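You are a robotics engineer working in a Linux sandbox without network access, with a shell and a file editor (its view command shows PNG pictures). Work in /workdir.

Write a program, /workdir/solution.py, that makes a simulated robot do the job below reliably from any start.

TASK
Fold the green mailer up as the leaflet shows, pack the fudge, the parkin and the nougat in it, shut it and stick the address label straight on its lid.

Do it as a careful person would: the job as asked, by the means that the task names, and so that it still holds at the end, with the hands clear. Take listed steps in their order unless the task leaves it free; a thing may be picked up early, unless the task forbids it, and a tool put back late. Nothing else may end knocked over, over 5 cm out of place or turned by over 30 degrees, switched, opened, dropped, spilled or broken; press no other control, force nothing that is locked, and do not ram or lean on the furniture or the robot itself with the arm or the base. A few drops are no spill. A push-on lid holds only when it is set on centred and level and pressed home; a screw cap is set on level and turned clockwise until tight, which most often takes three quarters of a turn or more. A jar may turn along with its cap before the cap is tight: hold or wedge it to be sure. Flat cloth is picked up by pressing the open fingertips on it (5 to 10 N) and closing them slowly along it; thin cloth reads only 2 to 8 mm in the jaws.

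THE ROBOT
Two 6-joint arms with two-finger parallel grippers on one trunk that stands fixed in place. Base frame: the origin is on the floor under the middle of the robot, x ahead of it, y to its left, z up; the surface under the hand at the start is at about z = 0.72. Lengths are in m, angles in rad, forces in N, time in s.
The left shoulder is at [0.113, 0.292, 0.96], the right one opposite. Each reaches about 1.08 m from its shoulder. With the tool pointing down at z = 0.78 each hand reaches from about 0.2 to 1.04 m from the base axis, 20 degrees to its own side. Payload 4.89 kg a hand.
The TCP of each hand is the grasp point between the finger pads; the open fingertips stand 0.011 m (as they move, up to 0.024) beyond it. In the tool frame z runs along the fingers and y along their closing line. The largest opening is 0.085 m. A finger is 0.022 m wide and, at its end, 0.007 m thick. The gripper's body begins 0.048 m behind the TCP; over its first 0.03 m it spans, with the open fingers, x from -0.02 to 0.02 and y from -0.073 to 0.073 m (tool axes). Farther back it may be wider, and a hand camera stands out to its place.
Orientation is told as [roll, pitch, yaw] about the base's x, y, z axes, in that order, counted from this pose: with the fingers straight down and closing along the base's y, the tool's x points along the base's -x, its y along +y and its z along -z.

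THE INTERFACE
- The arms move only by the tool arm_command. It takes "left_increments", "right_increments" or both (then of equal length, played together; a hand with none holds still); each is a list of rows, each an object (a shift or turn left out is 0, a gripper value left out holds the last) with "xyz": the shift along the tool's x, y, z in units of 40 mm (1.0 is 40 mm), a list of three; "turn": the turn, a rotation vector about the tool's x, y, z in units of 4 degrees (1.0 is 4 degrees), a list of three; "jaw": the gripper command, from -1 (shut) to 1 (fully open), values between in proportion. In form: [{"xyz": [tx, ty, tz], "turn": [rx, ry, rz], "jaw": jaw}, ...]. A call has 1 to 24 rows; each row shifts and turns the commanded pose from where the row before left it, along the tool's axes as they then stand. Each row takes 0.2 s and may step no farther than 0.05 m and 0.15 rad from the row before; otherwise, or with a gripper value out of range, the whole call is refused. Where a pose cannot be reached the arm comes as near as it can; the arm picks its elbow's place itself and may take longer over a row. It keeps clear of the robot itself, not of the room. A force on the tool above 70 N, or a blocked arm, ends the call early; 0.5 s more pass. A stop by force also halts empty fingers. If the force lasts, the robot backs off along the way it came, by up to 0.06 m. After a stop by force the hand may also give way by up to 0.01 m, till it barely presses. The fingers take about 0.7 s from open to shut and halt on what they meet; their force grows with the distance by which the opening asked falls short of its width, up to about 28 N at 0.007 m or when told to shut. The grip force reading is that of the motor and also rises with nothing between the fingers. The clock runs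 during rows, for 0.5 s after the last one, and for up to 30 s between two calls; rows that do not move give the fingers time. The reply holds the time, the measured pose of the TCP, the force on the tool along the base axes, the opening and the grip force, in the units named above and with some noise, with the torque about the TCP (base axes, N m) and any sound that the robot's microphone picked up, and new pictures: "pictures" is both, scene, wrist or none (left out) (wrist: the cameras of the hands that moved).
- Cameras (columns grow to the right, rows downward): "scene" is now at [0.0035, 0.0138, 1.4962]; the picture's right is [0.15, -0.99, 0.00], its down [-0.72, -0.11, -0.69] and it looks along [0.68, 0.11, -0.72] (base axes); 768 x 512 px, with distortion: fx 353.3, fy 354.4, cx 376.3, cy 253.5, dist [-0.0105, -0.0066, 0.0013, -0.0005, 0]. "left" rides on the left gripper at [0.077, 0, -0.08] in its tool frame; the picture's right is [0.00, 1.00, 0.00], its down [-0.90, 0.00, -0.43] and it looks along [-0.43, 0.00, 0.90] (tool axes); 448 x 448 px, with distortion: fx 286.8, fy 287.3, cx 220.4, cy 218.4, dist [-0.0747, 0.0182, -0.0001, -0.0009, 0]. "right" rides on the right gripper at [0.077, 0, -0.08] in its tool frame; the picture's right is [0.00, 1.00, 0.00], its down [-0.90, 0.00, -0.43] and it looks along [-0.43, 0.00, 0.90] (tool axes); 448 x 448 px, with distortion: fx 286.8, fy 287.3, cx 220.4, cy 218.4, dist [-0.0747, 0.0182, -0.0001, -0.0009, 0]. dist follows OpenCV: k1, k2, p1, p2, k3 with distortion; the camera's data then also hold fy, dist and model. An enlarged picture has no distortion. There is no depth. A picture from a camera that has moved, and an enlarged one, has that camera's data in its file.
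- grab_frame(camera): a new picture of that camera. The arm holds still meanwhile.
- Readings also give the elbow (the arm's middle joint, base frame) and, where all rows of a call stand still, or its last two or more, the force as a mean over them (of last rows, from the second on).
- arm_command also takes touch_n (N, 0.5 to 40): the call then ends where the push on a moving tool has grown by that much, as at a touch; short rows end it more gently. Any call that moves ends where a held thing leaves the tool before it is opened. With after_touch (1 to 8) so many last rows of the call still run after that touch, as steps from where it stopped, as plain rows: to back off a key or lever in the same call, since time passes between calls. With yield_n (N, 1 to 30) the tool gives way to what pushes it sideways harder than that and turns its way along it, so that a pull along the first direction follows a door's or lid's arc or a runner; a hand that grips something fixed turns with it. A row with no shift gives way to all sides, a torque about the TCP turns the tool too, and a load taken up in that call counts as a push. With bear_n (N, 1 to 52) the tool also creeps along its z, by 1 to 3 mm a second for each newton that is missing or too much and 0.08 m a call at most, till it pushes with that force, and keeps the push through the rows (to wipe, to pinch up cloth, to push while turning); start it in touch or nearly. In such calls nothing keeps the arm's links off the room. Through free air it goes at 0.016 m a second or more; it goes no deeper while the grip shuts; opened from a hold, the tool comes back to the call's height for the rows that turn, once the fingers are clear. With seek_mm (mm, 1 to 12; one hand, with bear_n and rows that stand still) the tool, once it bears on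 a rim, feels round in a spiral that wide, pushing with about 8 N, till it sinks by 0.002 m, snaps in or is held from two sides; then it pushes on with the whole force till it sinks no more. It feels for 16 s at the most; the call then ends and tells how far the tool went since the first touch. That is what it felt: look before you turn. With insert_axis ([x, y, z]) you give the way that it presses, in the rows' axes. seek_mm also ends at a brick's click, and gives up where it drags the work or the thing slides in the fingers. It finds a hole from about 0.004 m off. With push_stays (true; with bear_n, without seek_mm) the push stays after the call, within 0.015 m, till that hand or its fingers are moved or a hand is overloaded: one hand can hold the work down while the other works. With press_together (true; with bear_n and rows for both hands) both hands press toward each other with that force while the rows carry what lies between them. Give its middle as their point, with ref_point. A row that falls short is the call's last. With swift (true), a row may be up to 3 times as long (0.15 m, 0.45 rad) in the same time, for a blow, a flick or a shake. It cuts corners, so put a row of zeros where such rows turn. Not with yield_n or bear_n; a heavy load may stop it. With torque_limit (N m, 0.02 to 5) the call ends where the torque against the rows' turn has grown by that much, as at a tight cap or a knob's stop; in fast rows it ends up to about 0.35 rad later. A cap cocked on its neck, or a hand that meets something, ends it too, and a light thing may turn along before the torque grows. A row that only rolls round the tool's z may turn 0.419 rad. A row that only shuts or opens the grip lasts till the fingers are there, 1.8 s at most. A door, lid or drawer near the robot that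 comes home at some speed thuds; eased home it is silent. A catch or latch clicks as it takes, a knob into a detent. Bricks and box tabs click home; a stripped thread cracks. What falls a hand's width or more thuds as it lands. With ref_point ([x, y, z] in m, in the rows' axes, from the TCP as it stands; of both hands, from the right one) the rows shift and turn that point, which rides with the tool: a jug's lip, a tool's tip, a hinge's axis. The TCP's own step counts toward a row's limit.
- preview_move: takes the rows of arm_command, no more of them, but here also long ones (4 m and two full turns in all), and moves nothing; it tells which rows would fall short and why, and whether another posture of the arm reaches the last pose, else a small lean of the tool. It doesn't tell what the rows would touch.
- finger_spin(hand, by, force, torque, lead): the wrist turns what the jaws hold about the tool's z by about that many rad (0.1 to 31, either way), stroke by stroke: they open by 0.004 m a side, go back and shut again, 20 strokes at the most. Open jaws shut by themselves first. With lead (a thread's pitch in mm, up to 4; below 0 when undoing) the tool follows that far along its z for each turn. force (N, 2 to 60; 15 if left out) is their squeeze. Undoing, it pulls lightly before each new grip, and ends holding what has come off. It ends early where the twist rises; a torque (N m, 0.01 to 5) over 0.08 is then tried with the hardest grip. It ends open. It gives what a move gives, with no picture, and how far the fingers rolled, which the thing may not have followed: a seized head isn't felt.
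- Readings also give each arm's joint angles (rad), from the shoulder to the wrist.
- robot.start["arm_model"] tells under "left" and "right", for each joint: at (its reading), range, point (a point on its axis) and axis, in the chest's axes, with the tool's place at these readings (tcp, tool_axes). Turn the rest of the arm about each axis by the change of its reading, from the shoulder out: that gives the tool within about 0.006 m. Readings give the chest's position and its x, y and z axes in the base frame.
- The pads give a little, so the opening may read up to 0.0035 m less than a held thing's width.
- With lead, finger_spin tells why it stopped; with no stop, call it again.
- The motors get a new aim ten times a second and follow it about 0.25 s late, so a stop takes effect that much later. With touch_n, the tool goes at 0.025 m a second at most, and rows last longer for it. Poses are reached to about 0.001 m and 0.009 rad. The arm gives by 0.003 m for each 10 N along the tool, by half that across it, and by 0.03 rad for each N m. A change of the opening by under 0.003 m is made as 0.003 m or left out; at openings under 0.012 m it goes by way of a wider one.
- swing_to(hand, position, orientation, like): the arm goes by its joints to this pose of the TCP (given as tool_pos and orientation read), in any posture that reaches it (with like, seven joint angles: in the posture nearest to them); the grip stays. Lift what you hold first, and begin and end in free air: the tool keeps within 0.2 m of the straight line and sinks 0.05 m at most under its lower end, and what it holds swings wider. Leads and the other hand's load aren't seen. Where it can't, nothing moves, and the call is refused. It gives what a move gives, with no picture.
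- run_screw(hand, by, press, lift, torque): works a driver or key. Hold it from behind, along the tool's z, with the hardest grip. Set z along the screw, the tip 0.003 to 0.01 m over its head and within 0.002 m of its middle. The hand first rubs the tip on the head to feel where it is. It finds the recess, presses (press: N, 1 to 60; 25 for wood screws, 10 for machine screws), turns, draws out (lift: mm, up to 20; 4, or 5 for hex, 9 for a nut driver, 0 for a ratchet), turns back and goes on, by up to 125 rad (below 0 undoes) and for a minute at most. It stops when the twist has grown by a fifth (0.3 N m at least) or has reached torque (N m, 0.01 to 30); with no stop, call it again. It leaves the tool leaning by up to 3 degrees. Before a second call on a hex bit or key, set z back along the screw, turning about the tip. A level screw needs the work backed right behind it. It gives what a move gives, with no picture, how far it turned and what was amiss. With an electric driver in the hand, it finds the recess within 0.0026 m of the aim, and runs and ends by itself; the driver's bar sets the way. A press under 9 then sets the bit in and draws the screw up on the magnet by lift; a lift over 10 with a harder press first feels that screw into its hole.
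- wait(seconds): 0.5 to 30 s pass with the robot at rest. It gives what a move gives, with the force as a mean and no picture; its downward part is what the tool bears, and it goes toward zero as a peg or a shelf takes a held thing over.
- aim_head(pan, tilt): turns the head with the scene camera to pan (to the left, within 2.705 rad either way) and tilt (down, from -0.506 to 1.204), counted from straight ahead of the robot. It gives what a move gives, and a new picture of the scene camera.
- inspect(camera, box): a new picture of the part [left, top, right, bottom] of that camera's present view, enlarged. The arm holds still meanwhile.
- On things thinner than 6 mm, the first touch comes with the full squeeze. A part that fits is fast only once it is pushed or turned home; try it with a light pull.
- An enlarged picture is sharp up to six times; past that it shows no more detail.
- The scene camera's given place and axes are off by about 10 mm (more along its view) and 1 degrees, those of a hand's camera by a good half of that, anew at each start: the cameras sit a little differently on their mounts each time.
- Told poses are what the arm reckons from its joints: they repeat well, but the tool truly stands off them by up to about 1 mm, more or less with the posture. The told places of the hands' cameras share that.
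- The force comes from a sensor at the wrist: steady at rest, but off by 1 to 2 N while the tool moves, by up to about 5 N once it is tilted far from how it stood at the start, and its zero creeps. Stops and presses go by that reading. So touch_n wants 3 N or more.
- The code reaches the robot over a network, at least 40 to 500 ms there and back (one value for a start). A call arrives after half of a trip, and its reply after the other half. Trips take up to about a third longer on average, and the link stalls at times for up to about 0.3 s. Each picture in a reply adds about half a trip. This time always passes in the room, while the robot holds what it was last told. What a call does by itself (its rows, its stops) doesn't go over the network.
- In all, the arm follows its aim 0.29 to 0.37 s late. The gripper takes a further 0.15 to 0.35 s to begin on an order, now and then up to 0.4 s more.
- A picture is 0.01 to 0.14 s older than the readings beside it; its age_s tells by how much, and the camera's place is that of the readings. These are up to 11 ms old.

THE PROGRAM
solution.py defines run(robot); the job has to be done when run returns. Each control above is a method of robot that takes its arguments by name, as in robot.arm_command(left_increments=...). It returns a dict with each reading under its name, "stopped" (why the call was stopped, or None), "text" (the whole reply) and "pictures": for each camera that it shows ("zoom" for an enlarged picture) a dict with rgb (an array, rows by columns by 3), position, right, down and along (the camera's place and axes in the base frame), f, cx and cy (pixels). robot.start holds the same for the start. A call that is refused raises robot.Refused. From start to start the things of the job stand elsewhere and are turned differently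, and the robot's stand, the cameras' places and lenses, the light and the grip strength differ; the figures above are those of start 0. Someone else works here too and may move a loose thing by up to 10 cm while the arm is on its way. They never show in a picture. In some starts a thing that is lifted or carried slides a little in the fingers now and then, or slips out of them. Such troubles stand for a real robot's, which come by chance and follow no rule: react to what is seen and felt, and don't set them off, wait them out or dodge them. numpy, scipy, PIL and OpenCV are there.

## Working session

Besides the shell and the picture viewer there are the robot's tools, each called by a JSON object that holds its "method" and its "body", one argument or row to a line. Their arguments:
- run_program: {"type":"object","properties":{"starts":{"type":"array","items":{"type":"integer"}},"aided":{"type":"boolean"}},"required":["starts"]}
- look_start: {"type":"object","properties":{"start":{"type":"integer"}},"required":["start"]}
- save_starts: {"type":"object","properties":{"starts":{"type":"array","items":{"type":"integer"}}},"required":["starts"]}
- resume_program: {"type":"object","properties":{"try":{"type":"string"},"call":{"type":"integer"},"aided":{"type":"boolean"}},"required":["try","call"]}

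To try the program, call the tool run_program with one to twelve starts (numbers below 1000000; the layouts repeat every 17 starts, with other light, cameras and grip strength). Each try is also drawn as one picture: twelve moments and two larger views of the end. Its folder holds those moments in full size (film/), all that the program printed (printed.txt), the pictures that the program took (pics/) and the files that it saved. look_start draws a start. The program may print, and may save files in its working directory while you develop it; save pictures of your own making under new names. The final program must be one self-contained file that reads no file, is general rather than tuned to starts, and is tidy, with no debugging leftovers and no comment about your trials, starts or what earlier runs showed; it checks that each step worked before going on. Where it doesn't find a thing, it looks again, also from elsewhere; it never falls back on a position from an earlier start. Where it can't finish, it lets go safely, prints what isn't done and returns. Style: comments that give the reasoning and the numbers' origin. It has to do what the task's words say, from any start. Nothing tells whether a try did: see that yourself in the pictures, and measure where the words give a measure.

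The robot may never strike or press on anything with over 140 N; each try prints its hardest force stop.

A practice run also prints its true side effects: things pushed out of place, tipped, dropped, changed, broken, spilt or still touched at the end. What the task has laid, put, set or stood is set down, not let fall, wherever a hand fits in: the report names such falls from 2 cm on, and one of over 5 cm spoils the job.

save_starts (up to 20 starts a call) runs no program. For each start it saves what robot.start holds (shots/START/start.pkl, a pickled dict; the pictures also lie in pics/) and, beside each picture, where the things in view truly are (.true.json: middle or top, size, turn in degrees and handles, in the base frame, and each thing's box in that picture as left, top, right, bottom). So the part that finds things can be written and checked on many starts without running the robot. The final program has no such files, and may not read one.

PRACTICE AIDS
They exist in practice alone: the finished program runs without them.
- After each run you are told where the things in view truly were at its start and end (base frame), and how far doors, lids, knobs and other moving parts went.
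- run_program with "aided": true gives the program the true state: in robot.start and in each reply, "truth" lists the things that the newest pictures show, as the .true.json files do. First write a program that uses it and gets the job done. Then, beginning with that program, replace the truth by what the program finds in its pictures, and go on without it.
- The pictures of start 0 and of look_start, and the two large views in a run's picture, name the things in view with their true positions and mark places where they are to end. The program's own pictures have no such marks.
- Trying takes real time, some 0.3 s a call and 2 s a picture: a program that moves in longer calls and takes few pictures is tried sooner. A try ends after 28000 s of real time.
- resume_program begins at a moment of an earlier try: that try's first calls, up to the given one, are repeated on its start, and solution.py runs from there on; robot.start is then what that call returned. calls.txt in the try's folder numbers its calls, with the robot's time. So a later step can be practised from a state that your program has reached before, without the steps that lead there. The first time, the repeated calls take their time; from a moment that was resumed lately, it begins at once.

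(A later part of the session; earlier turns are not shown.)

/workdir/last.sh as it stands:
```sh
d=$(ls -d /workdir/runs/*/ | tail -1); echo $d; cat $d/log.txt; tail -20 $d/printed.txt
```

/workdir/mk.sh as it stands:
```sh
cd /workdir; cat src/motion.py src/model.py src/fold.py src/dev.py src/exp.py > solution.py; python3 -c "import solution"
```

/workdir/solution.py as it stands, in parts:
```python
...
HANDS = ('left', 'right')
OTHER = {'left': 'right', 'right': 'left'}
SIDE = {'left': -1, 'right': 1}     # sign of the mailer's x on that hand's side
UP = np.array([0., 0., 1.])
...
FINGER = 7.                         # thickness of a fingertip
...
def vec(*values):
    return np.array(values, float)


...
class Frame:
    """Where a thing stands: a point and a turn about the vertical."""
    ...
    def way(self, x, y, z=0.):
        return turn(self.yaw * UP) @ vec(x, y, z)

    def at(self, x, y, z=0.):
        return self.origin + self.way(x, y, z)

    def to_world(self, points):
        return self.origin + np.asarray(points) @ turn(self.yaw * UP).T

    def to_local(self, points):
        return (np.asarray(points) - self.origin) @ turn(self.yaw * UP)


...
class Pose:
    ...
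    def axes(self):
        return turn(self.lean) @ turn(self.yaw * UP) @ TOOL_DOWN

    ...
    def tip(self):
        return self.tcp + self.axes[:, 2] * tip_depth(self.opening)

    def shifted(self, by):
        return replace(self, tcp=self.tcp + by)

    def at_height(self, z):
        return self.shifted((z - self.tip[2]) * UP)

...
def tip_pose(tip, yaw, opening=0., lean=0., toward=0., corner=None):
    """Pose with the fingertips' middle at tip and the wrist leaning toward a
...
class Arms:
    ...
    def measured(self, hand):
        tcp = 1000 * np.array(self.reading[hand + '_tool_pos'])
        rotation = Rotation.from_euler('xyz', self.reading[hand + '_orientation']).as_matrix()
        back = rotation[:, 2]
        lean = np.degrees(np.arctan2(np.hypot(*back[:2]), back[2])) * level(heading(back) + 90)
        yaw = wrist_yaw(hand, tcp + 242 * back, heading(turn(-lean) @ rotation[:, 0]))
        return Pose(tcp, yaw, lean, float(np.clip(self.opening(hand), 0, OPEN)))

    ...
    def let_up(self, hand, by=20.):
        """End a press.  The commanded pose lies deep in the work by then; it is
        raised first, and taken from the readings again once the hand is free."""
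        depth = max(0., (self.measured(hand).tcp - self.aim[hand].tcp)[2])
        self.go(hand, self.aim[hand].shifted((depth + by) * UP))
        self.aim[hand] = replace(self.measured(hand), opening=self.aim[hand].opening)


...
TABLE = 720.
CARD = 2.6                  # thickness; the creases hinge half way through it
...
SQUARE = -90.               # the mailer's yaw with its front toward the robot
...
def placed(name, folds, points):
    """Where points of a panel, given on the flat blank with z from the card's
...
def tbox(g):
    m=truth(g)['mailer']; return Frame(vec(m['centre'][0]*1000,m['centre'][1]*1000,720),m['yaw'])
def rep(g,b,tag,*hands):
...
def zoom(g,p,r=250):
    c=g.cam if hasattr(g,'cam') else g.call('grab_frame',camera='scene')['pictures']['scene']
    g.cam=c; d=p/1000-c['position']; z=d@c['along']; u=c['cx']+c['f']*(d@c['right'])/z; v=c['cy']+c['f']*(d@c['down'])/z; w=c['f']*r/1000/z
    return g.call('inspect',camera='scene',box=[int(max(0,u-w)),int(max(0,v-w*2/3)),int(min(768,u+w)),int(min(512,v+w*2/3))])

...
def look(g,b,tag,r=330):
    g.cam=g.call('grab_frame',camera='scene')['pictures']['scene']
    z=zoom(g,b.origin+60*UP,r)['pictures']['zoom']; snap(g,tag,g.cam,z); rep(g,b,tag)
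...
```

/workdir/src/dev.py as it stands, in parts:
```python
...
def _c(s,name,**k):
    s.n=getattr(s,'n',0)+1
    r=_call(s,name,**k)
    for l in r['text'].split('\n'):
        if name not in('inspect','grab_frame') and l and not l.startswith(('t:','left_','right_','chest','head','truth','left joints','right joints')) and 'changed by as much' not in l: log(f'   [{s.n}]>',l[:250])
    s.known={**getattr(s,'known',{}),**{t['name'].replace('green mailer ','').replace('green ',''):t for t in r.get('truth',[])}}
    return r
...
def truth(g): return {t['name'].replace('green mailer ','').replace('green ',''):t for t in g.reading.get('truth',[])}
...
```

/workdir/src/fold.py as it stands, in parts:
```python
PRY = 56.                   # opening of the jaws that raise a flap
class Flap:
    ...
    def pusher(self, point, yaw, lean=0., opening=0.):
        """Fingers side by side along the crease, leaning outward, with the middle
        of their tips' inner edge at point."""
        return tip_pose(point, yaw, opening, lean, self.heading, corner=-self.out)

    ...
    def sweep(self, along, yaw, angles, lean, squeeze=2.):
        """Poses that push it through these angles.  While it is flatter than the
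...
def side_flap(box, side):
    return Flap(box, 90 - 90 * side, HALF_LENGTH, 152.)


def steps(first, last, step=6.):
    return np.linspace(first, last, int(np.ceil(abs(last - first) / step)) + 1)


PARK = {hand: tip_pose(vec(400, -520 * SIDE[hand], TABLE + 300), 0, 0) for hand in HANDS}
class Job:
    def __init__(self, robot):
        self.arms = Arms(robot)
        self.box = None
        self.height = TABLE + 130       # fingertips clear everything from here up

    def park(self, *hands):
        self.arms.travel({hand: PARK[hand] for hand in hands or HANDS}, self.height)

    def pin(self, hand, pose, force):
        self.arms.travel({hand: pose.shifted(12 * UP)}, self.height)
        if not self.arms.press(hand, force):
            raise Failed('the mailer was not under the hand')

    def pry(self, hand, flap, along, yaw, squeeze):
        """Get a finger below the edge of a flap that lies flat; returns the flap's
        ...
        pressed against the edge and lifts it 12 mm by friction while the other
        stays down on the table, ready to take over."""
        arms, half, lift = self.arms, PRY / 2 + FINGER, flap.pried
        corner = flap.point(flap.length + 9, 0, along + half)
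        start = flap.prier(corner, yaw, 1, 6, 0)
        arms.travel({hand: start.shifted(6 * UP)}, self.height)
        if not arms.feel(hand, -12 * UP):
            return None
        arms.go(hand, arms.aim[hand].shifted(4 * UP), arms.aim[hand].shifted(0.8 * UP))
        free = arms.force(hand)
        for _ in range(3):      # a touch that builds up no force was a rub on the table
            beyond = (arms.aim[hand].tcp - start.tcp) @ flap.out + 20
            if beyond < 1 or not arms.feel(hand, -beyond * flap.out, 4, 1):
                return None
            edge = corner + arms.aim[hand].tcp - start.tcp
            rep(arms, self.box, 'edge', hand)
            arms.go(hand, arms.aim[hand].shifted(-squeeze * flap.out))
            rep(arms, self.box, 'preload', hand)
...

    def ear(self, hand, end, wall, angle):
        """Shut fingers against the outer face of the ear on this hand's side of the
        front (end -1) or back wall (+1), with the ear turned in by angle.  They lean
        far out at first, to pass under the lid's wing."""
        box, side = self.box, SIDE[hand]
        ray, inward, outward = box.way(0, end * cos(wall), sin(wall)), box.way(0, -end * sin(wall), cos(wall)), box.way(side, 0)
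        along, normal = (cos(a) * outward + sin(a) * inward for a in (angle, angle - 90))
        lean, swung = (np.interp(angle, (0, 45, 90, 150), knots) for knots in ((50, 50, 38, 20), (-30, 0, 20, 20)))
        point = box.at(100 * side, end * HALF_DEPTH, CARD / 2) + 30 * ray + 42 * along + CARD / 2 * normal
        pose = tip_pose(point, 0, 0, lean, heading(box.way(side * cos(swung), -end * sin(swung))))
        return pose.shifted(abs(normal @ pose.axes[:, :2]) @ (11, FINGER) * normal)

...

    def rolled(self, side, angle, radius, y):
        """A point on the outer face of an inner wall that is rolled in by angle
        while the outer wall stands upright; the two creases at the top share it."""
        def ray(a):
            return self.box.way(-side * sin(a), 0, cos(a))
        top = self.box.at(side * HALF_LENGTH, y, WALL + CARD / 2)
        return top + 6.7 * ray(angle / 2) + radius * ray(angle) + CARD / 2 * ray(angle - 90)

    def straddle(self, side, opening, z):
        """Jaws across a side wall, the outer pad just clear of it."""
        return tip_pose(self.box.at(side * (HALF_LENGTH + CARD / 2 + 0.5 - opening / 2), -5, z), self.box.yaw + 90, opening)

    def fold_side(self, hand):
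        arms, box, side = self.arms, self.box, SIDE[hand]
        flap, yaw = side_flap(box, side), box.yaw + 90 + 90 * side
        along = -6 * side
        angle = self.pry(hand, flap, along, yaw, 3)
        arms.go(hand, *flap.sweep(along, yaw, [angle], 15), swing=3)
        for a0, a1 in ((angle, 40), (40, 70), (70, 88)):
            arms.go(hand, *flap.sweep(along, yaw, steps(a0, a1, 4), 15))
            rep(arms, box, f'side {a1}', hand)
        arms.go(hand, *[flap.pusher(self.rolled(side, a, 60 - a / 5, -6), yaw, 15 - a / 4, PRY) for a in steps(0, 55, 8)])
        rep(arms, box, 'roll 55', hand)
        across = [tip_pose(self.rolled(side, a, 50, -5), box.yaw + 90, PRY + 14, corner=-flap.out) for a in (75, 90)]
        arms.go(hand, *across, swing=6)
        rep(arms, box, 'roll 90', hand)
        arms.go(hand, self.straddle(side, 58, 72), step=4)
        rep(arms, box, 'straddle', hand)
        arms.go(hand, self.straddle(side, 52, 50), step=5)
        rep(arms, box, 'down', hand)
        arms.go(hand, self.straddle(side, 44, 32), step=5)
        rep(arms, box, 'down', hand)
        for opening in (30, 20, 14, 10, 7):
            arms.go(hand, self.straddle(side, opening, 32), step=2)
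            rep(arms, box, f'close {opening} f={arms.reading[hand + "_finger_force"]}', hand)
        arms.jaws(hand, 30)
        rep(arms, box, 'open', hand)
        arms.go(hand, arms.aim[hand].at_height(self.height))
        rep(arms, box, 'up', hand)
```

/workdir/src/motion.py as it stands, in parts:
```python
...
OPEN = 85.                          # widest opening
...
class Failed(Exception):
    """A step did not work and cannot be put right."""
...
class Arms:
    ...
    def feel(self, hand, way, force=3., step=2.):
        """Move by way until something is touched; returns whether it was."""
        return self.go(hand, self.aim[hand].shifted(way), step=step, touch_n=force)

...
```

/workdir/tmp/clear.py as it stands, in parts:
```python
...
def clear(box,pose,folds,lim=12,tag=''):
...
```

```bash
cd /workdir; python3 - <<'E'
s=open('src/fold.py').read()
i=s.index('    def ear(self'); j=s.index('    def rolled')
s=s[:i]+'''    def against(self, name, folds, spot, lean, toward, yaw=0.):
        """Shut fingers with their tips against the outer face of a panel, at this
        spot of the blank; they lean toward a heading in the mailer's frame."""
        face, beyond = self.box.to_world(placed(name, folds, np.array([(*spot, -CARD / 2), (*spot, -CARD / 2 - 1)])))
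        pose = tip_pose(face, self.box.yaw - SQUARE + yaw, 0, lean, self.box.yaw + toward)
        return pose.shifted(abs((beyond - face) @ pose.axes[:, :2]) @ (11, FINGER) * (beyond - face))

    def fold_ear(self, hand, wall, angle=148):
        """Turn in the ear on this hand's side of the front or the back wall.  At the
        back the fingers lean far out at first, to pass under the lid's wing."""
        arms, side, end = self.arms, SIDE[hand], 1 if wall == 'back' else -1
        name = f'{hand} {wall} ear'

        def pose(a):
            lean, swung = (np.interp(a, (0, 45, 90, 150), knots) for knots in ((57, 55, 38, 20), (-20, 0, 20, 25)))
            if wall == 'front':
                lean, swung = 15, -40 + a / 2.5
            return self.against(name, {**self.folds, name: a}, (144 * side, 88 * end), lean, 90 - side * (90 - end * -swung))
        start = pose(0).shifted(self.box.way(0, 14 * end))
        arms.travel({hand: start.shifted(self.box.way(60 * side, 0, 45))}, TABLE + 100)
        arms.go(hand, start)
        rep(arms, self.box, 'start', hand)
        for a0, a1 in ((0, 45), (45, 90), (90, 120), (120, angle)):
            arms.go(hand, *[pose(a) for a in steps(a0, a1, 10)])
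            rep(arms, self.box, f'ear {a1}', hand)
        arms.call('wait', seconds=7)
        rep(arms, self.box, 'ear', hand)
        arms.go(hand, *[pose(a) for a in steps(angle, 70, 15)], pose(70).shifted(self.box.way(90 * side, 0, 70)))
        rep(arms, self.box, 'ear rest', hand)

'''+s[j:]
s=s.replace('''        arms.go(hand, arms.aim[hand].shifted(4 * UP), arms.aim[hand].shifted(0.8 * UP))
''','''        floor = arms.measured(hand).tip[2]
        arms.go(hand, arms.aim[hand].shifted(3 * UP), arms.aim[hand].at_height(floor + 0.1))
        rep(arms, self.box, f'floor {floor - TABLE:.1f}', hand)
''')
s=s.replace("        self.box = None\n","        self.box = None\n        self.folds = {}\n")
s=s.replace("        along = -6 * side\n","        along = -20\n")
s=s.replace('''            arms.go(hand, *flap.sweep(along, yaw, steps(a0, a1, 4), 15))
''','''            arms.go(hand, *[flap.sweep(np.interp(a, (30, 70), (along, -6 * side)), yaw, [a], 15)[0] for a in steps(a0, a1, 4)])
''')
open('src/fold.py','w').write(s)
E
cat > src/exp.py <<'E'
def run(robot):
    j=Job(robot); g=j.arms; b=j.box=tbox(g); j.folds={'front':83,'back':80}
    for h in HANDS: g.aim[h]=replace(g.aim[h],opening=0)
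    for hand in HANDS:
        o=OTHER[hand]; s=SIDE[o]
        zoom(g,b.at(SIDE[hand]*170,0,30),130)
        j.pin(o,tip_pose(b.at(45*s,-8,CARD),90*s,0,8,-90*s),25); rep(g,b,'pin',o)
        j.fold_ear(hand,'front'); j.fold_ear(hand,'back')
        if hand=='left': g.let_up(o); j.park(); look(g,b,'ears',300)
    j.fold_side('right')
    g.let_up('left'); j.park(); look(g,b,'side',300)
E
sh mk.sh
cat > tmp/fake.py <<'E'
from clear import *
import solution,pickle
class FakeArms:
    """records poses instead of moving"""
    def __init__(s): s.aim=dict(PARK); s.path=[]; s.reading={'left_finger_force':0,'right_finger_force':0}
    def go(s,h,*p,**k): s.path+=[(h,q) for q in p]; s.aim[h]=p[-1]
    def travel(s,t,z): [s.go(h,p) for h,p in t.items()]
    def call(s,*a,**k): pass
    def jaws(s,h,o): s.go(h,s.aim[h].jaws(o))
solution.rep=lambda *a,**k:None
def job(x=478,y=0):
    j=Job.__new__(Job); j.arms=FakeArms(); j.box=Frame(vec(x,y,720),-90); j.folds={'front':83,'back':80}; j.height=850; return j
E
cat > tmp/t1.py <<'E'
from fake import *
j=job(); b=j.box
for h in HANDS:
  for w in('front','back'):
    j.arms.path=[]; j.fold_ear(h,w)
    for _,p in j.arms.path[:22:4]: print(h,w,b.to_local(p.tip).round(),b.to_local(p.tcp-242*p.axes[:,2]).round(),(p.tcp-242*p.axes[:,2]).round())
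clear(b,tip_pose(b.at(-45,-8,CARD),-90,0,8,90),{'front':83,'back':80,'left outer':90,'left top':90,'left inner':90},20)
E
cd tmp; python3 t1.py | grep -v ^left
```

```text
right front [204. -93.  69.] [ 257. -137.  326.] [ 341. -257. 1046.]
right front [146. -67.  25.] [ 204. -104.  282.] [ 374. -204. 1002.]
right front [141. -46.  28.] [205. -72. 285.] [ 406. -205. 1005.]
right front [116. -25.  30.] [185. -34. 287.] [ 444. -185. 1007.]
right front [ 96. -22.  31.] [164. -17. 288.] [ 461. -164. 1008.]
right front [ 76. -28.  30.] [142. -10. 287.] [ 468. -142. 1007.]
right back [204.  94.  68.] [414. 170. 213.] [ 648. -414.  933.]
right back [146.  67.  25.] [362. 113. 173.] [ 591. -362.  893.]
right back [140.  46.  29.] [358.  46. 181.] [ 524. -358.  901.]
right back [116.  27.  32.] [285. -22. 232.] [ 456. -285.  952.]
right back [94. 24. 33.] [225. -28. 258.] [ 450. -225.  978.]
right back [75. 30. 32.] [172. -13. 276.] [ 465. -172.  996.]
 tip~table 1, tip~base -1, pad~table 14, pad~base 11, link~front 9
```

```bash
cd /workdir; sed -i 's/b.at(45\*s,-8,CARD)/b.at(45*s,-2,CARD)/' src/exp.py; sh mk.sh
```

```text
(no output)
```

{"method": "resume_program", "body": {
  "try": "023_start0",
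  "call": 63,
  "aided": true
}}

```text
start 0: the program ran to its end; ended at 356 s after 74 calls; force stops 0; side effects: none; picture: runs/025_start0/film.png
truly, at the start (base frame, m): green mailer middle [0.65, 0.095, 0.721], turned -128.0 degrees; fudge middle [0.744, 0.534, 0.728], turned 142.0 degrees; green mailer inside top [0.653, 0.093, 0.723], turned -128.0 degrees; parkin middle [0.876, 0.477, 0.728], turned 165.0 degrees; nougat middle [0.885, 0.56, 0.728], turned 175.0 degrees; address label middle [0.806, -0.307, 0.795], turned -115.0 degrees; green mailer right outer wall middle [0.564, -0.016, 0.721], turned to 0.0 degrees (shut 90.0, open 0.0); green mailer right wall top middle [0.54, -0.047, 0.721], turned to 0.0 degrees (shut 90.0, open 0.0); green mailer right inner wall middle [0.516, -0.078, 0.721], turned to 0.0 degrees (shut 90.0, open 0.0); green mailer right back ear middle [0.65, -0.067, 0.721], turned to 0.0 degrees (shut 90.0, open 0.0); green mailer right front ear middle [0.493, 0.054, 0.721], turned to -0.0 degrees (shut 90.0, open 0.0); green mailer back wall middle [0.73, 0.034, 0.721], turned to -0.0 degrees (shut 90.0, open 0.0); green mailer front wall middle [0.571, 0.157, 0.721], turned to 0.0 degrees (shut 90.0, open 0.0); green mailer right lid wing middle [0.735, -0.122, 0.721], turned to 0.0 degrees (shut 90.0, open 0.0); green mailer left front ear middle [0.65, 0.258, 0.721], turned to -0.0 degrees (shut 90.0, open 0.0); green mailer lid middle [0.808, -0.027, 0.721], turned to -0.0 degrees (shut 90.0, open 0.0)
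truly, at the end (base frame, m): green mailer middle [0.48, -0.002, 0.721], turned -90.0 degrees; fudge middle [0.744, 0.534, 0.728], turned 142.0 degrees; green mailer inside top [0.484, -0.002, 0.723], turned -90.0 degrees; parkin middle [0.876, 0.477, 0.728], turned 165.0 degrees; nougat middle [0.885, 0.56, 0.728], turned 175.0 degrees; address label middle [0.806, -0.307, 0.795], turned -115.0 degrees; green mailer left inner wall middle [0.482, 0.218, 0.722], turned to -0.0 degrees (shut 90.0, open 0.0)
truly, parts that move: green mailer right outer wall turns from 90 (shut) to 0 (open) degrees: 0 at the start, 0 to 93.1 on the way, 89.3 at the end; green mailer right wall top turns from 90 (shut) to 0 (open) degrees: 0 at the start, 0 to 55.8 on the way, 27.7 at the end; green mailer right inner wall turns from 90 (shut) to 0 (open) degrees: 0 at the start, 0 to 112.2 on the way, 66.4 at the end; green mailer right back ear turns from 90 (shut) to 0 (open) degrees: 0 at the start, -0.8 to 142.6 on the way, 83.9 at the end; green mailer right front ear turns from 90 (shut) to 0 (open) degrees: -0 at the start, -0.9 to 143.8 on the way, 85 at the end; green mailer back wall turns from 90 (shut) to 0 (open) degrees: -0 at the start, -0 to 88 on the way, 79.1 at the end; green mailer front wall turns from 90 (shut) to 0 (open) degrees: 0 at the start, 0 to 89 on the way, 79.6 at the end; green mailer right lid wing turns from 90 (shut) to 0 (open) degrees: 0 at the start, 0 to 0 on the way, 0 at the end
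```

```bash
cd /workdir; sh last.sh | cut -c1-200
```

```text
/workdir/runs/025_start0/
[6 180s] pin |r tip=[46.7 -0.2 3.7] e=[ 1.5 1.6 12. ] F=[ 2.9 -7.1 30.4] o=0.0 bw=80 fw=83 lfe=-1 l=1 rbe=-1 rfe=-1 box=[0. 0. 1.],-91.0,0
[8 185s] start |l tip=[-143.9 -92.7 23.7] e=[0. 0.5 0.1] F=[-0.6 0.3 -0.1] o=0.0 bw=80 fw=83 lfe=-1 lwt=1 rbe=-1 rfe=-1 box=[-1. -0. 1.],-91.0,0
[9 187s] ear 45 |l tip=[-141.3 -45.3 27.9] e=[-0.3 0.4 0.2] F=[-0.8 -1.2 -1.3] o=0.0 bw=80 fw=88 lbe=-1 lfe=42 lwt=1 rbe=-1 rfe=-1 box=[-1. -0. 1.],-91.0,0
[10 190s] ear 90 |l tip=[-108.4 -22.9 30.6] e=[-0.2 0.4 0.1] F=[-1.6 0.1 -0.5] o=0.0 bw=80 fw=89 lbe=-1 lfe=93 lwt=1 rbe=-1 rfe=-1 box=[-1. -0. 1.],-91.0,0
[11 191s] ear 120 |l tip=[-88.8 -22.2 30.8] e=[0.1 0.7 0.3] F=[-1.5 0.3 0.3] o=0.0 bw=80 fw=88 lbe=-1 lfe=120 lwt=1 rbe=-1 rfe=-1 box=[-1. -0. 1.],-91.0,0
[12 193s] ear 148 |l tip=[-69.8 -31.3 29.5] e=[0.1 0.9 0.1] F=[-0.9 0.7 -0.3] o=0.0 bw=80 fw=80 lbe=-1 lfe=143 lwt=1 rbe=-1 rfe=-1 box=[-1. -0. 1.],-91.0,0
[13 201s] ear |l tip=[-69.7 -31.3 29.6] e=[0.2 0.9 0.2] F=[-0.9 0.3 0. ] o=0.0 bw=80 fw=80 lbe=-1 lfe=143 lwt=1 rbe=-1 rfe=-1 box=[-1. -0. 1.],-90.0,0
[14 204s] ear rest |l tip=[-215.5 -29.2 99.5] e=[ 0.1 0.6 -0.2] F=[-0.2 -0.1 -0.5] o=0.0 bw=80 fw=79 lfe=84 lwt=1 l=1 rbe=-1 rfe=-1 box=[-1. -0. 1.],-90.0,0
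[16 208s] start |l tip=[-144.3 94.7 22.4] e=[-0.3 0.7 -0.5] F=[-0.2 0.3 -1. ] o=0.0 bw=80 fw=79 lbe=-1 lwt=1 rbe=-1 rfe=-1 box=[-1. -0. 1.],-90.0,0
[17 211s] ear 45 |l tip=[-139.9 47.3 28.8] e=[0.1 1. 0. ] F=[-1.2 1.9 -1. ] o=0.0 bw=87 fw=79 lbe=38 lwt=1 rbe=-1 rfe=-1 box=[-1. -0. 1.],-90.0,0
[18 214s] ear 90 |l tip=[-107.2 25.5 32. ] e=[ 0.5 0.6 -0.6] F=[-1.6 0.7 -0.9] o=0.0 bw=88 fw=79 lbe=90 lfe=84 lwt=1 rbe=-1 rfe=-1 box=[-1. -0. 1.],-90.0,0
[19 216s] ear 120 |l tip=[-87.3 25.2 32.6] e=[ 0.2 -0.1 0.1] F=[-1.7 -0.4 -0.7] o=0.0 bw=84 fw=79 lbe=121 lfe=84 lwt=1 rbe=-1 rfe=-1 box=[-1. -0. 1.],-90.0,0
[20 218s] ear 148 |l tip=[-69. 34.2 30.6] e=[ 0.5 -0.1 -0.3] F=[-1.3 -0.2 -0.4] o=0.0 bw=75 fw=79 lbe=146 lfe=84 lwt=1 rbe=-1 rfe=-1 box=[-1. -0. 1.],-90.0,0
[21 225s] ear |l tip=[-69.1 34.4 30.9] e=[0.4 0.1 0. ] F=[-0.8 -0.2 -0.3] o=0.0 bw=73 fw=79 lbe=145 lfe=84 lwt=1 rbe=-1 rfe=-1 box=[-1. -0. 1.],-90.0,0
[22 228s] ear rest |l tip=[-214.3 30.7 100.8] e=[ 0.7 -0.3 -0.7] F=[-0.2 0.1 -1.5] o=0.0 bw=72 fw=79 lbe=85 lwt=1 rbe=-1 rfe=-1 box=[-1. -0. 1.],-90.0,0
[26 235s] ears box=[-1. -0. 1.],-90.0,0
[31 246s] pin |l tip=[-45.2 -2.4 4. ] e=[-0.1 -0.4 11.8] F=[-2.9 -6.9 30.8] o=0.0 bw=72 fw=79 lbe=85 lfe=84 lwt=1 l=1 box=[-1. -0. 1.],-90.0,0
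[33 251s] start |r tip=[145. -92.8 22.4] e=[ 0.8 0.4 -1.2] F=[ 0.7 -0.4 0.6] o=0.0 bw=72 fw=79 lbe=85 lfe=84 lwt=1 rfe=-1 box=[-1. -0. 1.],-90.0,0
[34 253s] ear 45 |r tip=[142.2 -45.1 26.6] e=[ 1.3 0.7 -1.1] F=[ 0.6 -2.2 -0.1] o=0.0 bw=72 fw=88 lbe=85 lfe=84 rbe=-1 rfe=39 box=[-1. -0. 1.],-90.0,0
[35 256s] ear 90 |r tip=[109.5 -23.2 29.6] e=[ 1.3 0.1 -0.9] F=[ 1.8 -1.1 -0.2] o=0.0 bw=72 fw=89 lbe=85 lfe=84 rbe=-1 rfe=92 box=[-1. -0. 1.],-90.0,0
[36 257s] ear 120 |r tip=[ 89.5 -22.6 29.3] e=[ 0.6 0.2 -1.2] F=[ 1.4 -0.4 0.4] o=0.0 bw=72 fw=88 lbe=85 lfe=84 lwt=1 rbe=-1 rfe=121 box=[-1. 1. 1.],-90.0,0
[37 259s] ear 148 |r tip=[ 71. -30.7 28.4] e=[ 1. 1.4 -1. ] F=[1.4 0.3 0.6] o=0.0 bw=72 fw=80 lbe=85 lfe=84 lwt=1 rbe=-1 rfe=144 box=[-1. 1. 1.],-90.0,0
[38 267s] ear |r tip=[ 71. -30.8 28.5] e=[ 1.1 1.3 -0.9] F=[1. 0.2 0.6] o=0.0 bw=72 fw=79 lbe=85 lfe=84 lwt=1 rbe=-1 rfe=144 box=[-1. 1. 1.],-90.0,0
[39 270s] ear rest |r tip=[216.3 -29.1 98.4] e=[ 0.5 0.6 -1.3] F=[ 0.4 -0.5 0.1] o=0.0 bw=72 fw=78 lbe=85 lfe=84 lwt=1 rfe=85 box=[-1. 1. 1.],-90.0,0
[41 274s] start |r tip=[144.3 94.7 22.2] e=[ 0.3 0.6 -0.6] F=[-0.8 -1. -0.1] o=0.0 bw=72 fw=78 lbe=85 lfe=84 rbe=-1 box=[-0. 1. 1.],-91.0,0
[42 276s] ear 45 |r tip=[141. 47.4 27.6] e=[ 1.1 1.2 -1.2] F=[ 0.3 0.1 -0.4] o=0.0 bw=88 fw=78 lbe=85 lfe=84 rbe=39 rfe=85 box=[-0. 1. 1.],-91.0,0
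[43 279s] ear 90 |r tip=[108.4 25.7 32.1] e=[ 0.6 0.9 -0.5] F=[ 1. -0.3 0.4] o=0.0 bw=87 fw=78 lbe=85 lfe=84 rbe=87 rfe=85 box=[-0. 1. 1.],-91.0,0
[44 281s] ear 120 |r tip=[88. 25.3 31.5] e=[ 0.5 0.1 -1. ] F=[ 1.3 -1.1 0.8] o=0.0 bw=85 fw=78 lbe=85 lfe=84 rbe=117 rfe=85 box=[-0. 1. 1.],-91.0,0
[45 282s] ear 148 |r tip=[70.9 34.6 29.7] e=[ 1.3 0.3 -1.2] F=[ 1.1 -0.7 0.5] o=0.0 bw=77 fw=78 lbe=85 lfe=84 rbe=143 rfe=85 box=[-0. 1. 1.],-91.0,0
[46 290s] ear |r tip=[70.9 34.7 29.8] e=[ 1.4 0.4 -1.1] F=[ 1.3 -0.9 0.6] o=0.0 bw=77 fw=78 lbe=85 lfe=84 rbe=142 rfe=85 box=[-0. 1. 1.],-91.0,0
[47 293s] ear rest |r tip=[216. 31.6 100.6] e=[ 1. 0.6 -0.9] F=[-0.4 -1. -0.5] o=0.0 bw=74 fw=78 lbe=85 lfe=84 lwt=1 box=[-0. 1. 1.],-91.0,0
[50 301s] floor 0.1 |r tip=[279.9 -18. 0.4] e=[1.1 0.7 0.2] F=[ 0.3 -0.1 0.4] o=55.9 bw=74 fw=78 lbe=85 lfe=84 lwt=1 l=1 box=[-0. 1. 1.],-91.0,0
[51 305s] edge |r tip=[268.1 -18.2 0.7] e=[-0. 0.5 0.5] F=[1.8 0.5 0.5] o=55.9 bw=74 fw=78 lbe=85 lfe=84 lwt=1 l=1 box=[-0. 1. 1.],-91.0,0
[52 306s] preload |r tip=[267.4 -18.3 0.5] e=[2.2 0.4 0.3] F=[ 9. -0.3 1.8] o=55.9 bw=74 fw=78 lbe=85 lfe=84 lwt=1 l=1 box=[-0. 1. 1.],-91.0,0
[53 309s] lifted |r tip=[264.9 -16.8 13. ] e=[1.4 0.3 0.9] F=[ 6.4 -0.8 0.8] o=55.9 bw=74 fw=78 lbe=85 lfe=84 lwt=1 l=1 riw=7 row=2 rwt=7 box=[-0. 1. 1.],-91.0,0
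[54 311s] handed |r tip=[264.8 -19. 11.9] e=[1.4 0.7 0.6] F=[ 8.2 -0.8 1.4] o=55.9 bw=74 fw=78 lbe=85 lfe=84 lwt=1 l=1 riw=8 rwt=8 box=[-0. 1. 1.],-91.0,0
[56 316s] side 40 |r tip=[226.1 -15.7 81.9] e=[0.3 0.7 0.5] F=[ 1.8 -0.8 0. ] o=55.9 bw=74 fw=78 lbe=85 lfe=84 lwt=1 rfe=85 riw=8 row=31 rwt=9 box=[-0. 1. 1.],-91.0,0
[57 319s] side 70 |r tip=[162.2 -5.6 129.1] e=[0.2 0.4 0.3] F=[ 1.2 -1. 0.3] o=55.9 bw=74 fw=78 lbe=85 lfe=84 rfe=85 riw=8 row=63 rwt=8 box=[-0. 2. 1.],-90.0,0
[58 321s] side 88 |r tip=[118.3 -5.7 138.3] e=[0.1 0.4 0.5] F=[ 1.1 -0.3 0.7] o=55.9 bw=74 fw=78 lbe=85 lfe=84 rfe=88 riw=7 row=82 rwt=8 box=[-0. 2. 1.],-90.0,0
[59 324s] roll 55 |r tip=[ 71.4 -5.6 109.9] e=[-0.2 0.4 0.8] F=[1. 0.2 3. ] o=55.9 bw=74 fw=78 lbe=85 lfe=84 rbe=96 rfe=97 riw=14 row=92 rwt=36 box=[-0. 2. 1.],-90.0,0
[60 328s] roll 90 |r tip=[90.7 -4.6 81.1] e=[0.2 0.4 0.7] F=[ 0.4 -0.1 3.6] o=70.3 bw=74 fw=78 lbe=85 lfe=84 rbe=101 rfe=98 riw=30 row=92 rwt=56 box=[-0. 2. 1.],-90.0,0
[61 330s] straddle |r tip=[76.2 -4.3 73.2] e=[0.2 0.6 0.9] F=[1.2 1. 2.9] o=59.3 bw=75 fw=78 lbe=85 lfe=84 rbe=104 rfe=105 riw=40 row=93 rwt=53 box=[-0. 2. 1.],-90.0,0
[62 332s] down |r tip=[78.4 -3.9 52.5] e=[-0.5 1.1 2. ] F=[-1.4 1. 5.7] o=54.5 bw=75 fw=78 lbe=85 lfe=84 rbe=96 rfe=97 riw=86 row=92 rwt=36 box=[-0. 2. 1.],-90.0,0
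[63 334s] down |r tip=[80.9 -3.8 44.9] e=[-1.9 1.1 11.5] F=[-2.6 -5. 29.9] o=52.3 bw=75 fw=78 lbe=85 lfe=84 rbe=90 rfe=90 riw=104 row=90 rwt=29 box=[-0. 2. 1.],-90.0,0
[64 336s] close 30 f=17.9 |r tip=[84. -3.6 44.5] e=[-5.4 1.2 10.6] F=[-12. -3. 27.1] o=45.6 bw=76 fw=78 lbe=85 lfe=84 rbe=89 rfe=90 riw=109 row=89 rwt=29 box=[-0. 2. 1.],-90.0,0
[65 338s] close 20 f=25.9 |r tip=[88.8 -3.4 45.7] e=[-5.6 1.4 12.7] F=[-14.3 -5.6 31.2] o=32.9 bw=76 fw=78 lbe=85 lfe=84 rbe=89 rfe=90 riw=110 row=90 rwt=31 box=[-0. 2. 1.],-90.0,0
[66 339s] close 14 f=22.9 |r tip=[89.5 -3.4 44.4] e=[-7.8 1.5 11.3] F=[-19.7 -4.8 28.4] o=31.7 bw=77 fw=78 lbe=85 lfe=84 rbe=89 rfe=90 riw=111 row=90 rwt=33 box=[-0. 2. 1.],-90.0,0
[67 341s] close 10 f=24.0 |r tip=[91.3 -3.2 42.8] e=[-7.9 1.6 9.9] F=[-20.6 -3.4 25. ] o=30.0 bw=77 fw=79 lbe=85 lfe=84 rbe=89 rfe=90 riw=112 row=90 rwt=36 box=[1. 2. 1.],-90.0,0
[68 343s] close 7 f=23.1 |r tip=[93.3 -2.9 41.2] e=[-7.4 1.9 8.5] F=[-20.5 -3. 21.9] o=27.6 bw=78 fw=79 lbe=85 lfe=84 rbe=89 rfe=90 riw=112 row=90 rwt=39 box=[2. 2. 1.],-90.0,0
[69 345s] open |r tip=[92.4 -3.2 41.8] e=[-8.1 1.6 8.8] F=[-2.1 -1.7 1.8] o=30.7 bw=79 fw=80 lbe=85 lfe=84 rbe=89 rfe=89 riw=108 row=89 rwt=40 box=[2. 2. 1.],-90.0,0
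[70 347s] up |r tip=[101.5 -5. 129.2] e=[ 0.1 -0. -0.8] F=[ 0.5 -0.3 0.5] o=30.5 bw=79 fw=80 lbe=85 lfe=84 rbe=84 rfe=85 riw=66 rwt=28 box=[2. 2. 1.],-90.0,0
[74 354s] side box=[2. 2. 1.],-90.0,0
```

```bash
cd /workdir; grep -hE "fw=1[3-9]" runs/01[0-9]*/log.txt | cut -c1-190 | head -30; grep -hE "bw=1[3-9]" runs/02*/log.txt | cut -c1-190 | head
```

```text
[27 48s] arc 15 |l tip=[ -51.4 -144.7 16.8] e=[-1.4 -3.2 -1.8] F=[-1.4 -9.2 -2. ] o=0.0 fw=13 box=[-1. 2. 1.],-127.0,0
[28 49s] arc 18 |l tip=[ -51.5 -143.3 21.2] e=[-1.4 -2.9 -0.9] F=[-1.4 -9.3 -1.9] o=0.0 fw=17 box=[-1. 2. 2.],-127.0,0
[29 50s] arc 21 |l tip=[ -51.5 -142.5 24.1] e=[-1.4 -3.2 -1.4] F=[-1.7 -9.4 -1.7] o=0.0 fw=19 box=[-1. 2. 1.],-127.0,0
[45 80s] arc 9 |l tip=[-51.1 -95.9 14.2] e=[-1.2 -1.3 -1.2] F=[-1.1 -6.9 -1.5] o=72.0 fw=15 box=[-2. 2. 1.],-127.0,0
[46 81s] arc 12 |l tip=[-51.2 -95.4 17.1] e=[-1.2 -1.6 -1.7] F=[-0.9 -6.3 -1.3] o=71.5 fw=18 box=[-2. 2. 1.],-127.0,0
[21 62s] push 135 |l tip=[ 27.1 -38.1 37.1] e=[-0.9 0. 0.5] F=[-1.3 -2.2 3.3] o=0.0 fw=130 box=[-2. 6. 1.],-127.0,0
[16 41s] push |l tip=[ 27.3 -32.6 31.7] e=[-0.8 -1.5 3.5] F=[ 0.7 -6.8 8.8] o=0.0 fw=142 lfe=-13 rfe=-13 box=[-1. 2. 1.],-128.0,0
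[23 120s] push 132 |l tip=[ 27.9 -41.1 39.1] e=[ 0.1 -0.7 0.7] F=[-1.5 -2.8 1.6] o=0.0 fw=131 box=[-2. -0. 1.],-127.0,0
[26 128s] push 132 |l tip=[ 28.4 -41. 38.8] e=[ 0.5 -0.7 0.4] F=[-0.8 -2.7 1.4] o=0.0 fw=131 box=[-2. 1. 1.],-127.0,0
[27 139s] held 10 |l tip=[ 28.3 -41. 38.8] e=[ 0.4 -0.6 0.4] F=[ 0.1 -2.4 0.8] o=0.0 fw=131 box=[-2. 1. 1.],-127.0,0
[30 146s] push 132 |l tip=[ 28.2 -41. 39.3] e=[ 0.4 -0.6 0.9] F=[-1.4 -1.9 1.9] o=0.0 fw=131 box=[-2. 1. 1.],-127.0,0
[33 154s] push 140 |l tip=[ 27.7 -36.4 35.2] e=[-0.1 -1.2 1.9] F=[-1.3 -6.2 3.9] o=0.0 fw=137 lfe=-4 rfe=-4 box=[-2. 1. 1.],-127.0,0
[34 165s] held 10 |l tip=[ 27.7 -36. 34.9] e=[-0.2 -0.8 1.6] F=[-1.4 -5.4 3.4] o=0.0 fw=138 lfe=-6 rfe=-6 box=[-2. 1. 1.],-127.0,0
[2 47s] push |l tip=[ 28.1 -35.2 32.7] e=[ 0.2 -1.7 1.5] F=[-0.8 -7.3 4.6] o=0.0 fw=141 lfe=-12 rfe=-12 box=[-0. -0. 1.],-127.0,0
[17 144s] push 143 |r tip=[-20.1 0.5 55.6] e=[-0.1 1. 1.5] F=[-0.4 2. 8.5] o=44.9 bw=139 fw=83 lbe=-4 lfe=-1 lwt=1 l=21 box=[ 1. -0. 2.],-90.0,0
[18 153s] push |r tip=[-19.9 -0.5 54.5] e=[0.1 0.1 0.5] F=[-1.9 1.5 5.7] o=44.4 bw=140 fw=83 lbe=-8 lfe=-1 lwt=1 l=21 box=[ 1. -0. 2.],-91.0,0
[19 148s] push 143 |r tip=[-9.4 1.4 55.6] e=[0.6 2.3 1.5] F=[-0.7 5.7 4.2] o=56.9 bw=139 fw=83 lbe=-5 lfe=-1 lwt=1 l=9 box=[ 1. -0. 2.],-90.0,0
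[20 156s] push |r tip=[-8.8 0.3 54.4] e=[1.2 1.3 0.4] F=[-0.4 3.8 2.1] o=56.4 bw=141 fw=83 lbe=-10 lfe=-1 lwt=1 l=7 box=[ 1. -0. 2.],-91.0,0
```

```bash
cd /workdir; ls runs/025_start0/pics/*.png; cp $(ls runs/025_start0/pics/*zoom.png | tail -1) tmp/a.png
```

```text
runs/025_start0/pics/091_scene.png
runs/025_start0/pics/092_scene.png
runs/025_start0/pics/093_zoom.png
runs/025_start0/pics/121_scene.png
runs/025_start0/pics/122_zoom.png
runs/025_start0/pics/123_zoom.png
runs/025_start0/pics/176_scene.png
runs/025_start0/pics/177_zoom.png
```

View /workdir/tmp/a.png

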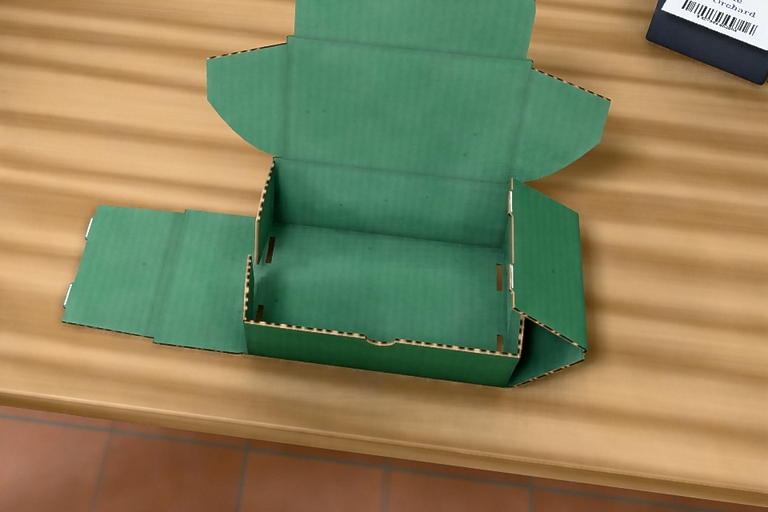

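```bash
cd /workdir
python3 - <<'E'
s=open('src/fold.py').read()
i=s.index('    def fold_side')
s=s[:i]+'''    def draw_walls_up(self, hand):
        """Hold the front and the back wall upright with one hand: its open fingers
        press on the tops of two ears and drag them toward each other."""
        arms, side = self.arms, SIDE[hand]

        def pose(z, opening):
            return tip_pose(self.box.at(102 * side, -1, z), self.box.yaw + 90 + 90 * side, opening)
        arms.travel({hand: pose(86, OPEN)}, self.height)
        if not arms.feel(hand, -16 * UP):
            raise Failed('the ears were not under the hand')
        top = arms.measured(hand).tip[2] - TABLE
        rep(arms, self.box, 'ears touched', hand)
        arms.go(hand, pose(top - 3, OPEN))
        rep(arms, self.box, 'ears pressed', hand)
        for t in (0.25, 0.5, 0.75, 1):
            arms.go(hand, pose(top - 3 + t * (68 - top), OPEN - 35 * t))
            rep(arms, self.box, 'draw', hand)
        arms.go(hand, arms.aim[hand], bear_n=12., push_stays=True)
        arms.pressing.add(hand)
        rep(arms, self.box, 'drawn', hand)

    def raise_side(self, hand):
        arms, box, side = self.arms, self.box, SIDE[hand]
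        flap, yaw = side_flap(box, side), box.yaw + 90 + 90 * side
        angle = self.pry(hand, flap, -20, yaw, 3)
        arms.go(hand, *flap.sweep(-20, yaw, [angle], 15), swing=3)
        arms.go(hand, *flap.sweep(-20, yaw, steps(angle, 45, 4), 15))
        arms.call('wait', seconds=2)
        arms.go(hand, *flap.sweep(-20, yaw, steps(45, 20, 5), 15))
        rep(arms, box, 'side raised', hand)

    def fold_side(self, hand):
        arms, box, side = self.arms, self.box, SIDE[hand]
        flap, yaw = side_flap(box, side), box.yaw + 90 + 90 * side
        arms.go(hand, *[flap.sweep(np.interp(a, (30, 70), (-20, -6 * side)), yaw, [a], 15)[0] for a in steps(24, 88, 4)])
        rep(arms, box, f'side 88', hand)
        arms.go(hand, *[flap.pusher(self.rolled(side, a, 60 - a / 5, -6), yaw, 15 - a / 4, PRY) for a in steps(0, 55, 8)])
        rep(arms, box, 'roll 55', hand)
        across = [tip_pose(self.rolled(side, a, 50, -5), box.yaw + 90, PRY + 14, corner=-flap.out) for a in (75, 90)]
        arms.go(hand, *across, swing=6)
        rep(arms, box, 'roll 90', hand)
        arms.go(hand, self.straddle(side, 58, 72), step=4)
        rep(arms, box, 'straddle', hand)
        for opening, z in ((52, 50), (44, 40), (36, 32), (28, 32), (20, 32), (14, 32), (10, 32), (7, 32)):
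            arms.go(hand, self.straddle(side, opening, z), step=4)
            rep(arms, box, f'close {opening} f={arms.reading[hand + "_finger_force"]}', hand)
        arms.jaws(hand, 30)
        rep(arms, box, 'open', hand)
        arms.go(hand, arms.aim[hand].at_height(self.height))
        rep(arms, box, 'up', hand)
'''
open('src/fold.py','w').write(s)
E
cat >> src/dev.py <<'E'
def resume(robot,pressing=(),**folds):
    j=Job(robot); g=j.arms; j.folds=folds
    if 'mailer' not in truth(g): g.call('grab_frame',camera='scene')
    j.box=tbox(g)
    for h in HANDS:
        if g.aim[h].opening<2: g.aim[h]=replace(g.aim[h],opening=0)
    for h,d in dict(pressing).items(): g.pressing.add(h); g.aim[h]=g.aim[h].shifted(-d*UP)
    return j,g,j.box
E
cat > src/exp.py <<'E'
def run(robot):
    j,g,b=resume(robot,{'left':12})
    zoom(g,b.at(120,0,30),130)
    j.raise_side('right')
    g.let_up('left'); j.draw_walls_up('left')
    j.fold_side('right')
    g.let_up('left'); j.park(); look(g,b,'side',300)
E
sh mk.sh; sed -n 108,112p runs/025_start0/calls.txt
```

```text
108 282.4 s arm_command
109 290.3 s wait
110 293.3 s arm_command
111 297.9 s arm_command
112 299.7 s arm_command
```

{"method": "resume_program", "body": {
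  "try": "025_start0",
  "call": 110,
  "aided": true
}}

```text
start 0: the program ran to its end; ended at 384 s after 40 calls; force stops 0; side effects: none; picture: runs/026_start0/film.png
truly, at the start (base frame, m): green mailer middle [0.65, 0.095, 0.721], turned -128.0 degrees; fudge middle [0.744, 0.534, 0.728], turned 142.0 degrees; green mailer inside top [0.653, 0.093, 0.723], turned -128.0 degrees; parkin middle [0.876, 0.477, 0.728], turned 165.0 degrees; nougat middle [0.885, 0.56, 0.728], turned 175.0 degrees; address label middle [0.806, -0.307, 0.795], turned -115.0 degrees; green mailer right outer wall middle [0.564, -0.016, 0.721], turned to 0.0 degrees (shut 90.0, open 0.0); green mailer right wall top middle [0.54, -0.047, 0.721], turned to 0.0 degrees (shut 90.0, open 0.0); green mailer right inner wall middle [0.516, -0.078, 0.721], turned to 0.0 degrees (shut 90.0, open 0.0); green mailer right back ear middle [0.65, -0.067, 0.721], turned to 0.0 degrees (shut 90.0, open 0.0); green mailer right front ear middle [0.493, 0.054, 0.721], turned to -0.0 degrees (shut 90.0, open 0.0); green mailer back wall middle [0.73, 0.034, 0.721], turned to -0.0 degrees (shut 90.0, open 0.0); green mailer front wall middle [0.571, 0.157, 0.721], turned to 0.0 degrees (shut 90.0, open 0.0); green mailer right lid wing middle [0.735, -0.122, 0.721], turned to 0.0 degrees (shut 90.0, open 0.0); green mailer left front ear middle [0.65, 0.258, 0.721], turned to -0.0 degrees (shut 90.0, open 0.0); green mailer lid middle [0.808, -0.027, 0.721], turned to -0.0 degrees (shut 90.0, open 0.0)
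truly, at the end (base frame, m): green mailer middle [0.483, 0.003, 0.721], turned -90.0 degrees; fudge middle [0.744, 0.534, 0.728], turned 142.0 degrees; green mailer inside top [0.487, 0.003, 0.723], turned -90.0 degrees; parkin middle [0.876, 0.477, 0.728], turned 165.0 degrees; nougat middle [0.885, 0.56, 0.728], turned 175.0 degrees; address label middle [0.806, -0.307, 0.795], turned -115.0 degrees; green mailer left inner wall middle [0.482, 0.222, 0.722], turned to -0.0 degrees (shut 90.0, open 0.0)
truly, parts that move: green mailer right outer wall turns from 90 (shut) to 0 (open) degrees: 0 at the start, 0 to 90.2 on the way, 49.6 at the end; green mailer right wall top turns from 90 (shut) to 0 (open) degrees: 0 at the start, 0 to 93.4 on the way, 54 at the end; green mailer right inner wall turns from 90 (shut) to 0 (open) degrees: 0 at the start, 0 to 25.2 on the way, 10.5 at the end; green mailer right back ear turns from 90 (shut) to 0 (open) degrees: 0 at the start, -0.8 to 142.6 on the way, 83.9 at the end; green mailer right front ear turns from 90 (shut) to 0 (open) degrees: -0 at the start, -0.9 to 143.8 on the way, 85 at the end; green mailer back wall turns from 90 (shut) to 0 (open) degrees: -0 at the start, -0 to 88.5 on the way, 87 at the end; green mailer front wall turns from 90 (shut) to 0 (open) degrees: 0 at the start, 0 to 92.1 on the way, 83.8 at the end; green mailer right lid wing turns from 90 (shut) to 0 (open) degrees: 0 at the start, 0 to 0 on the way, 0 at the end
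```

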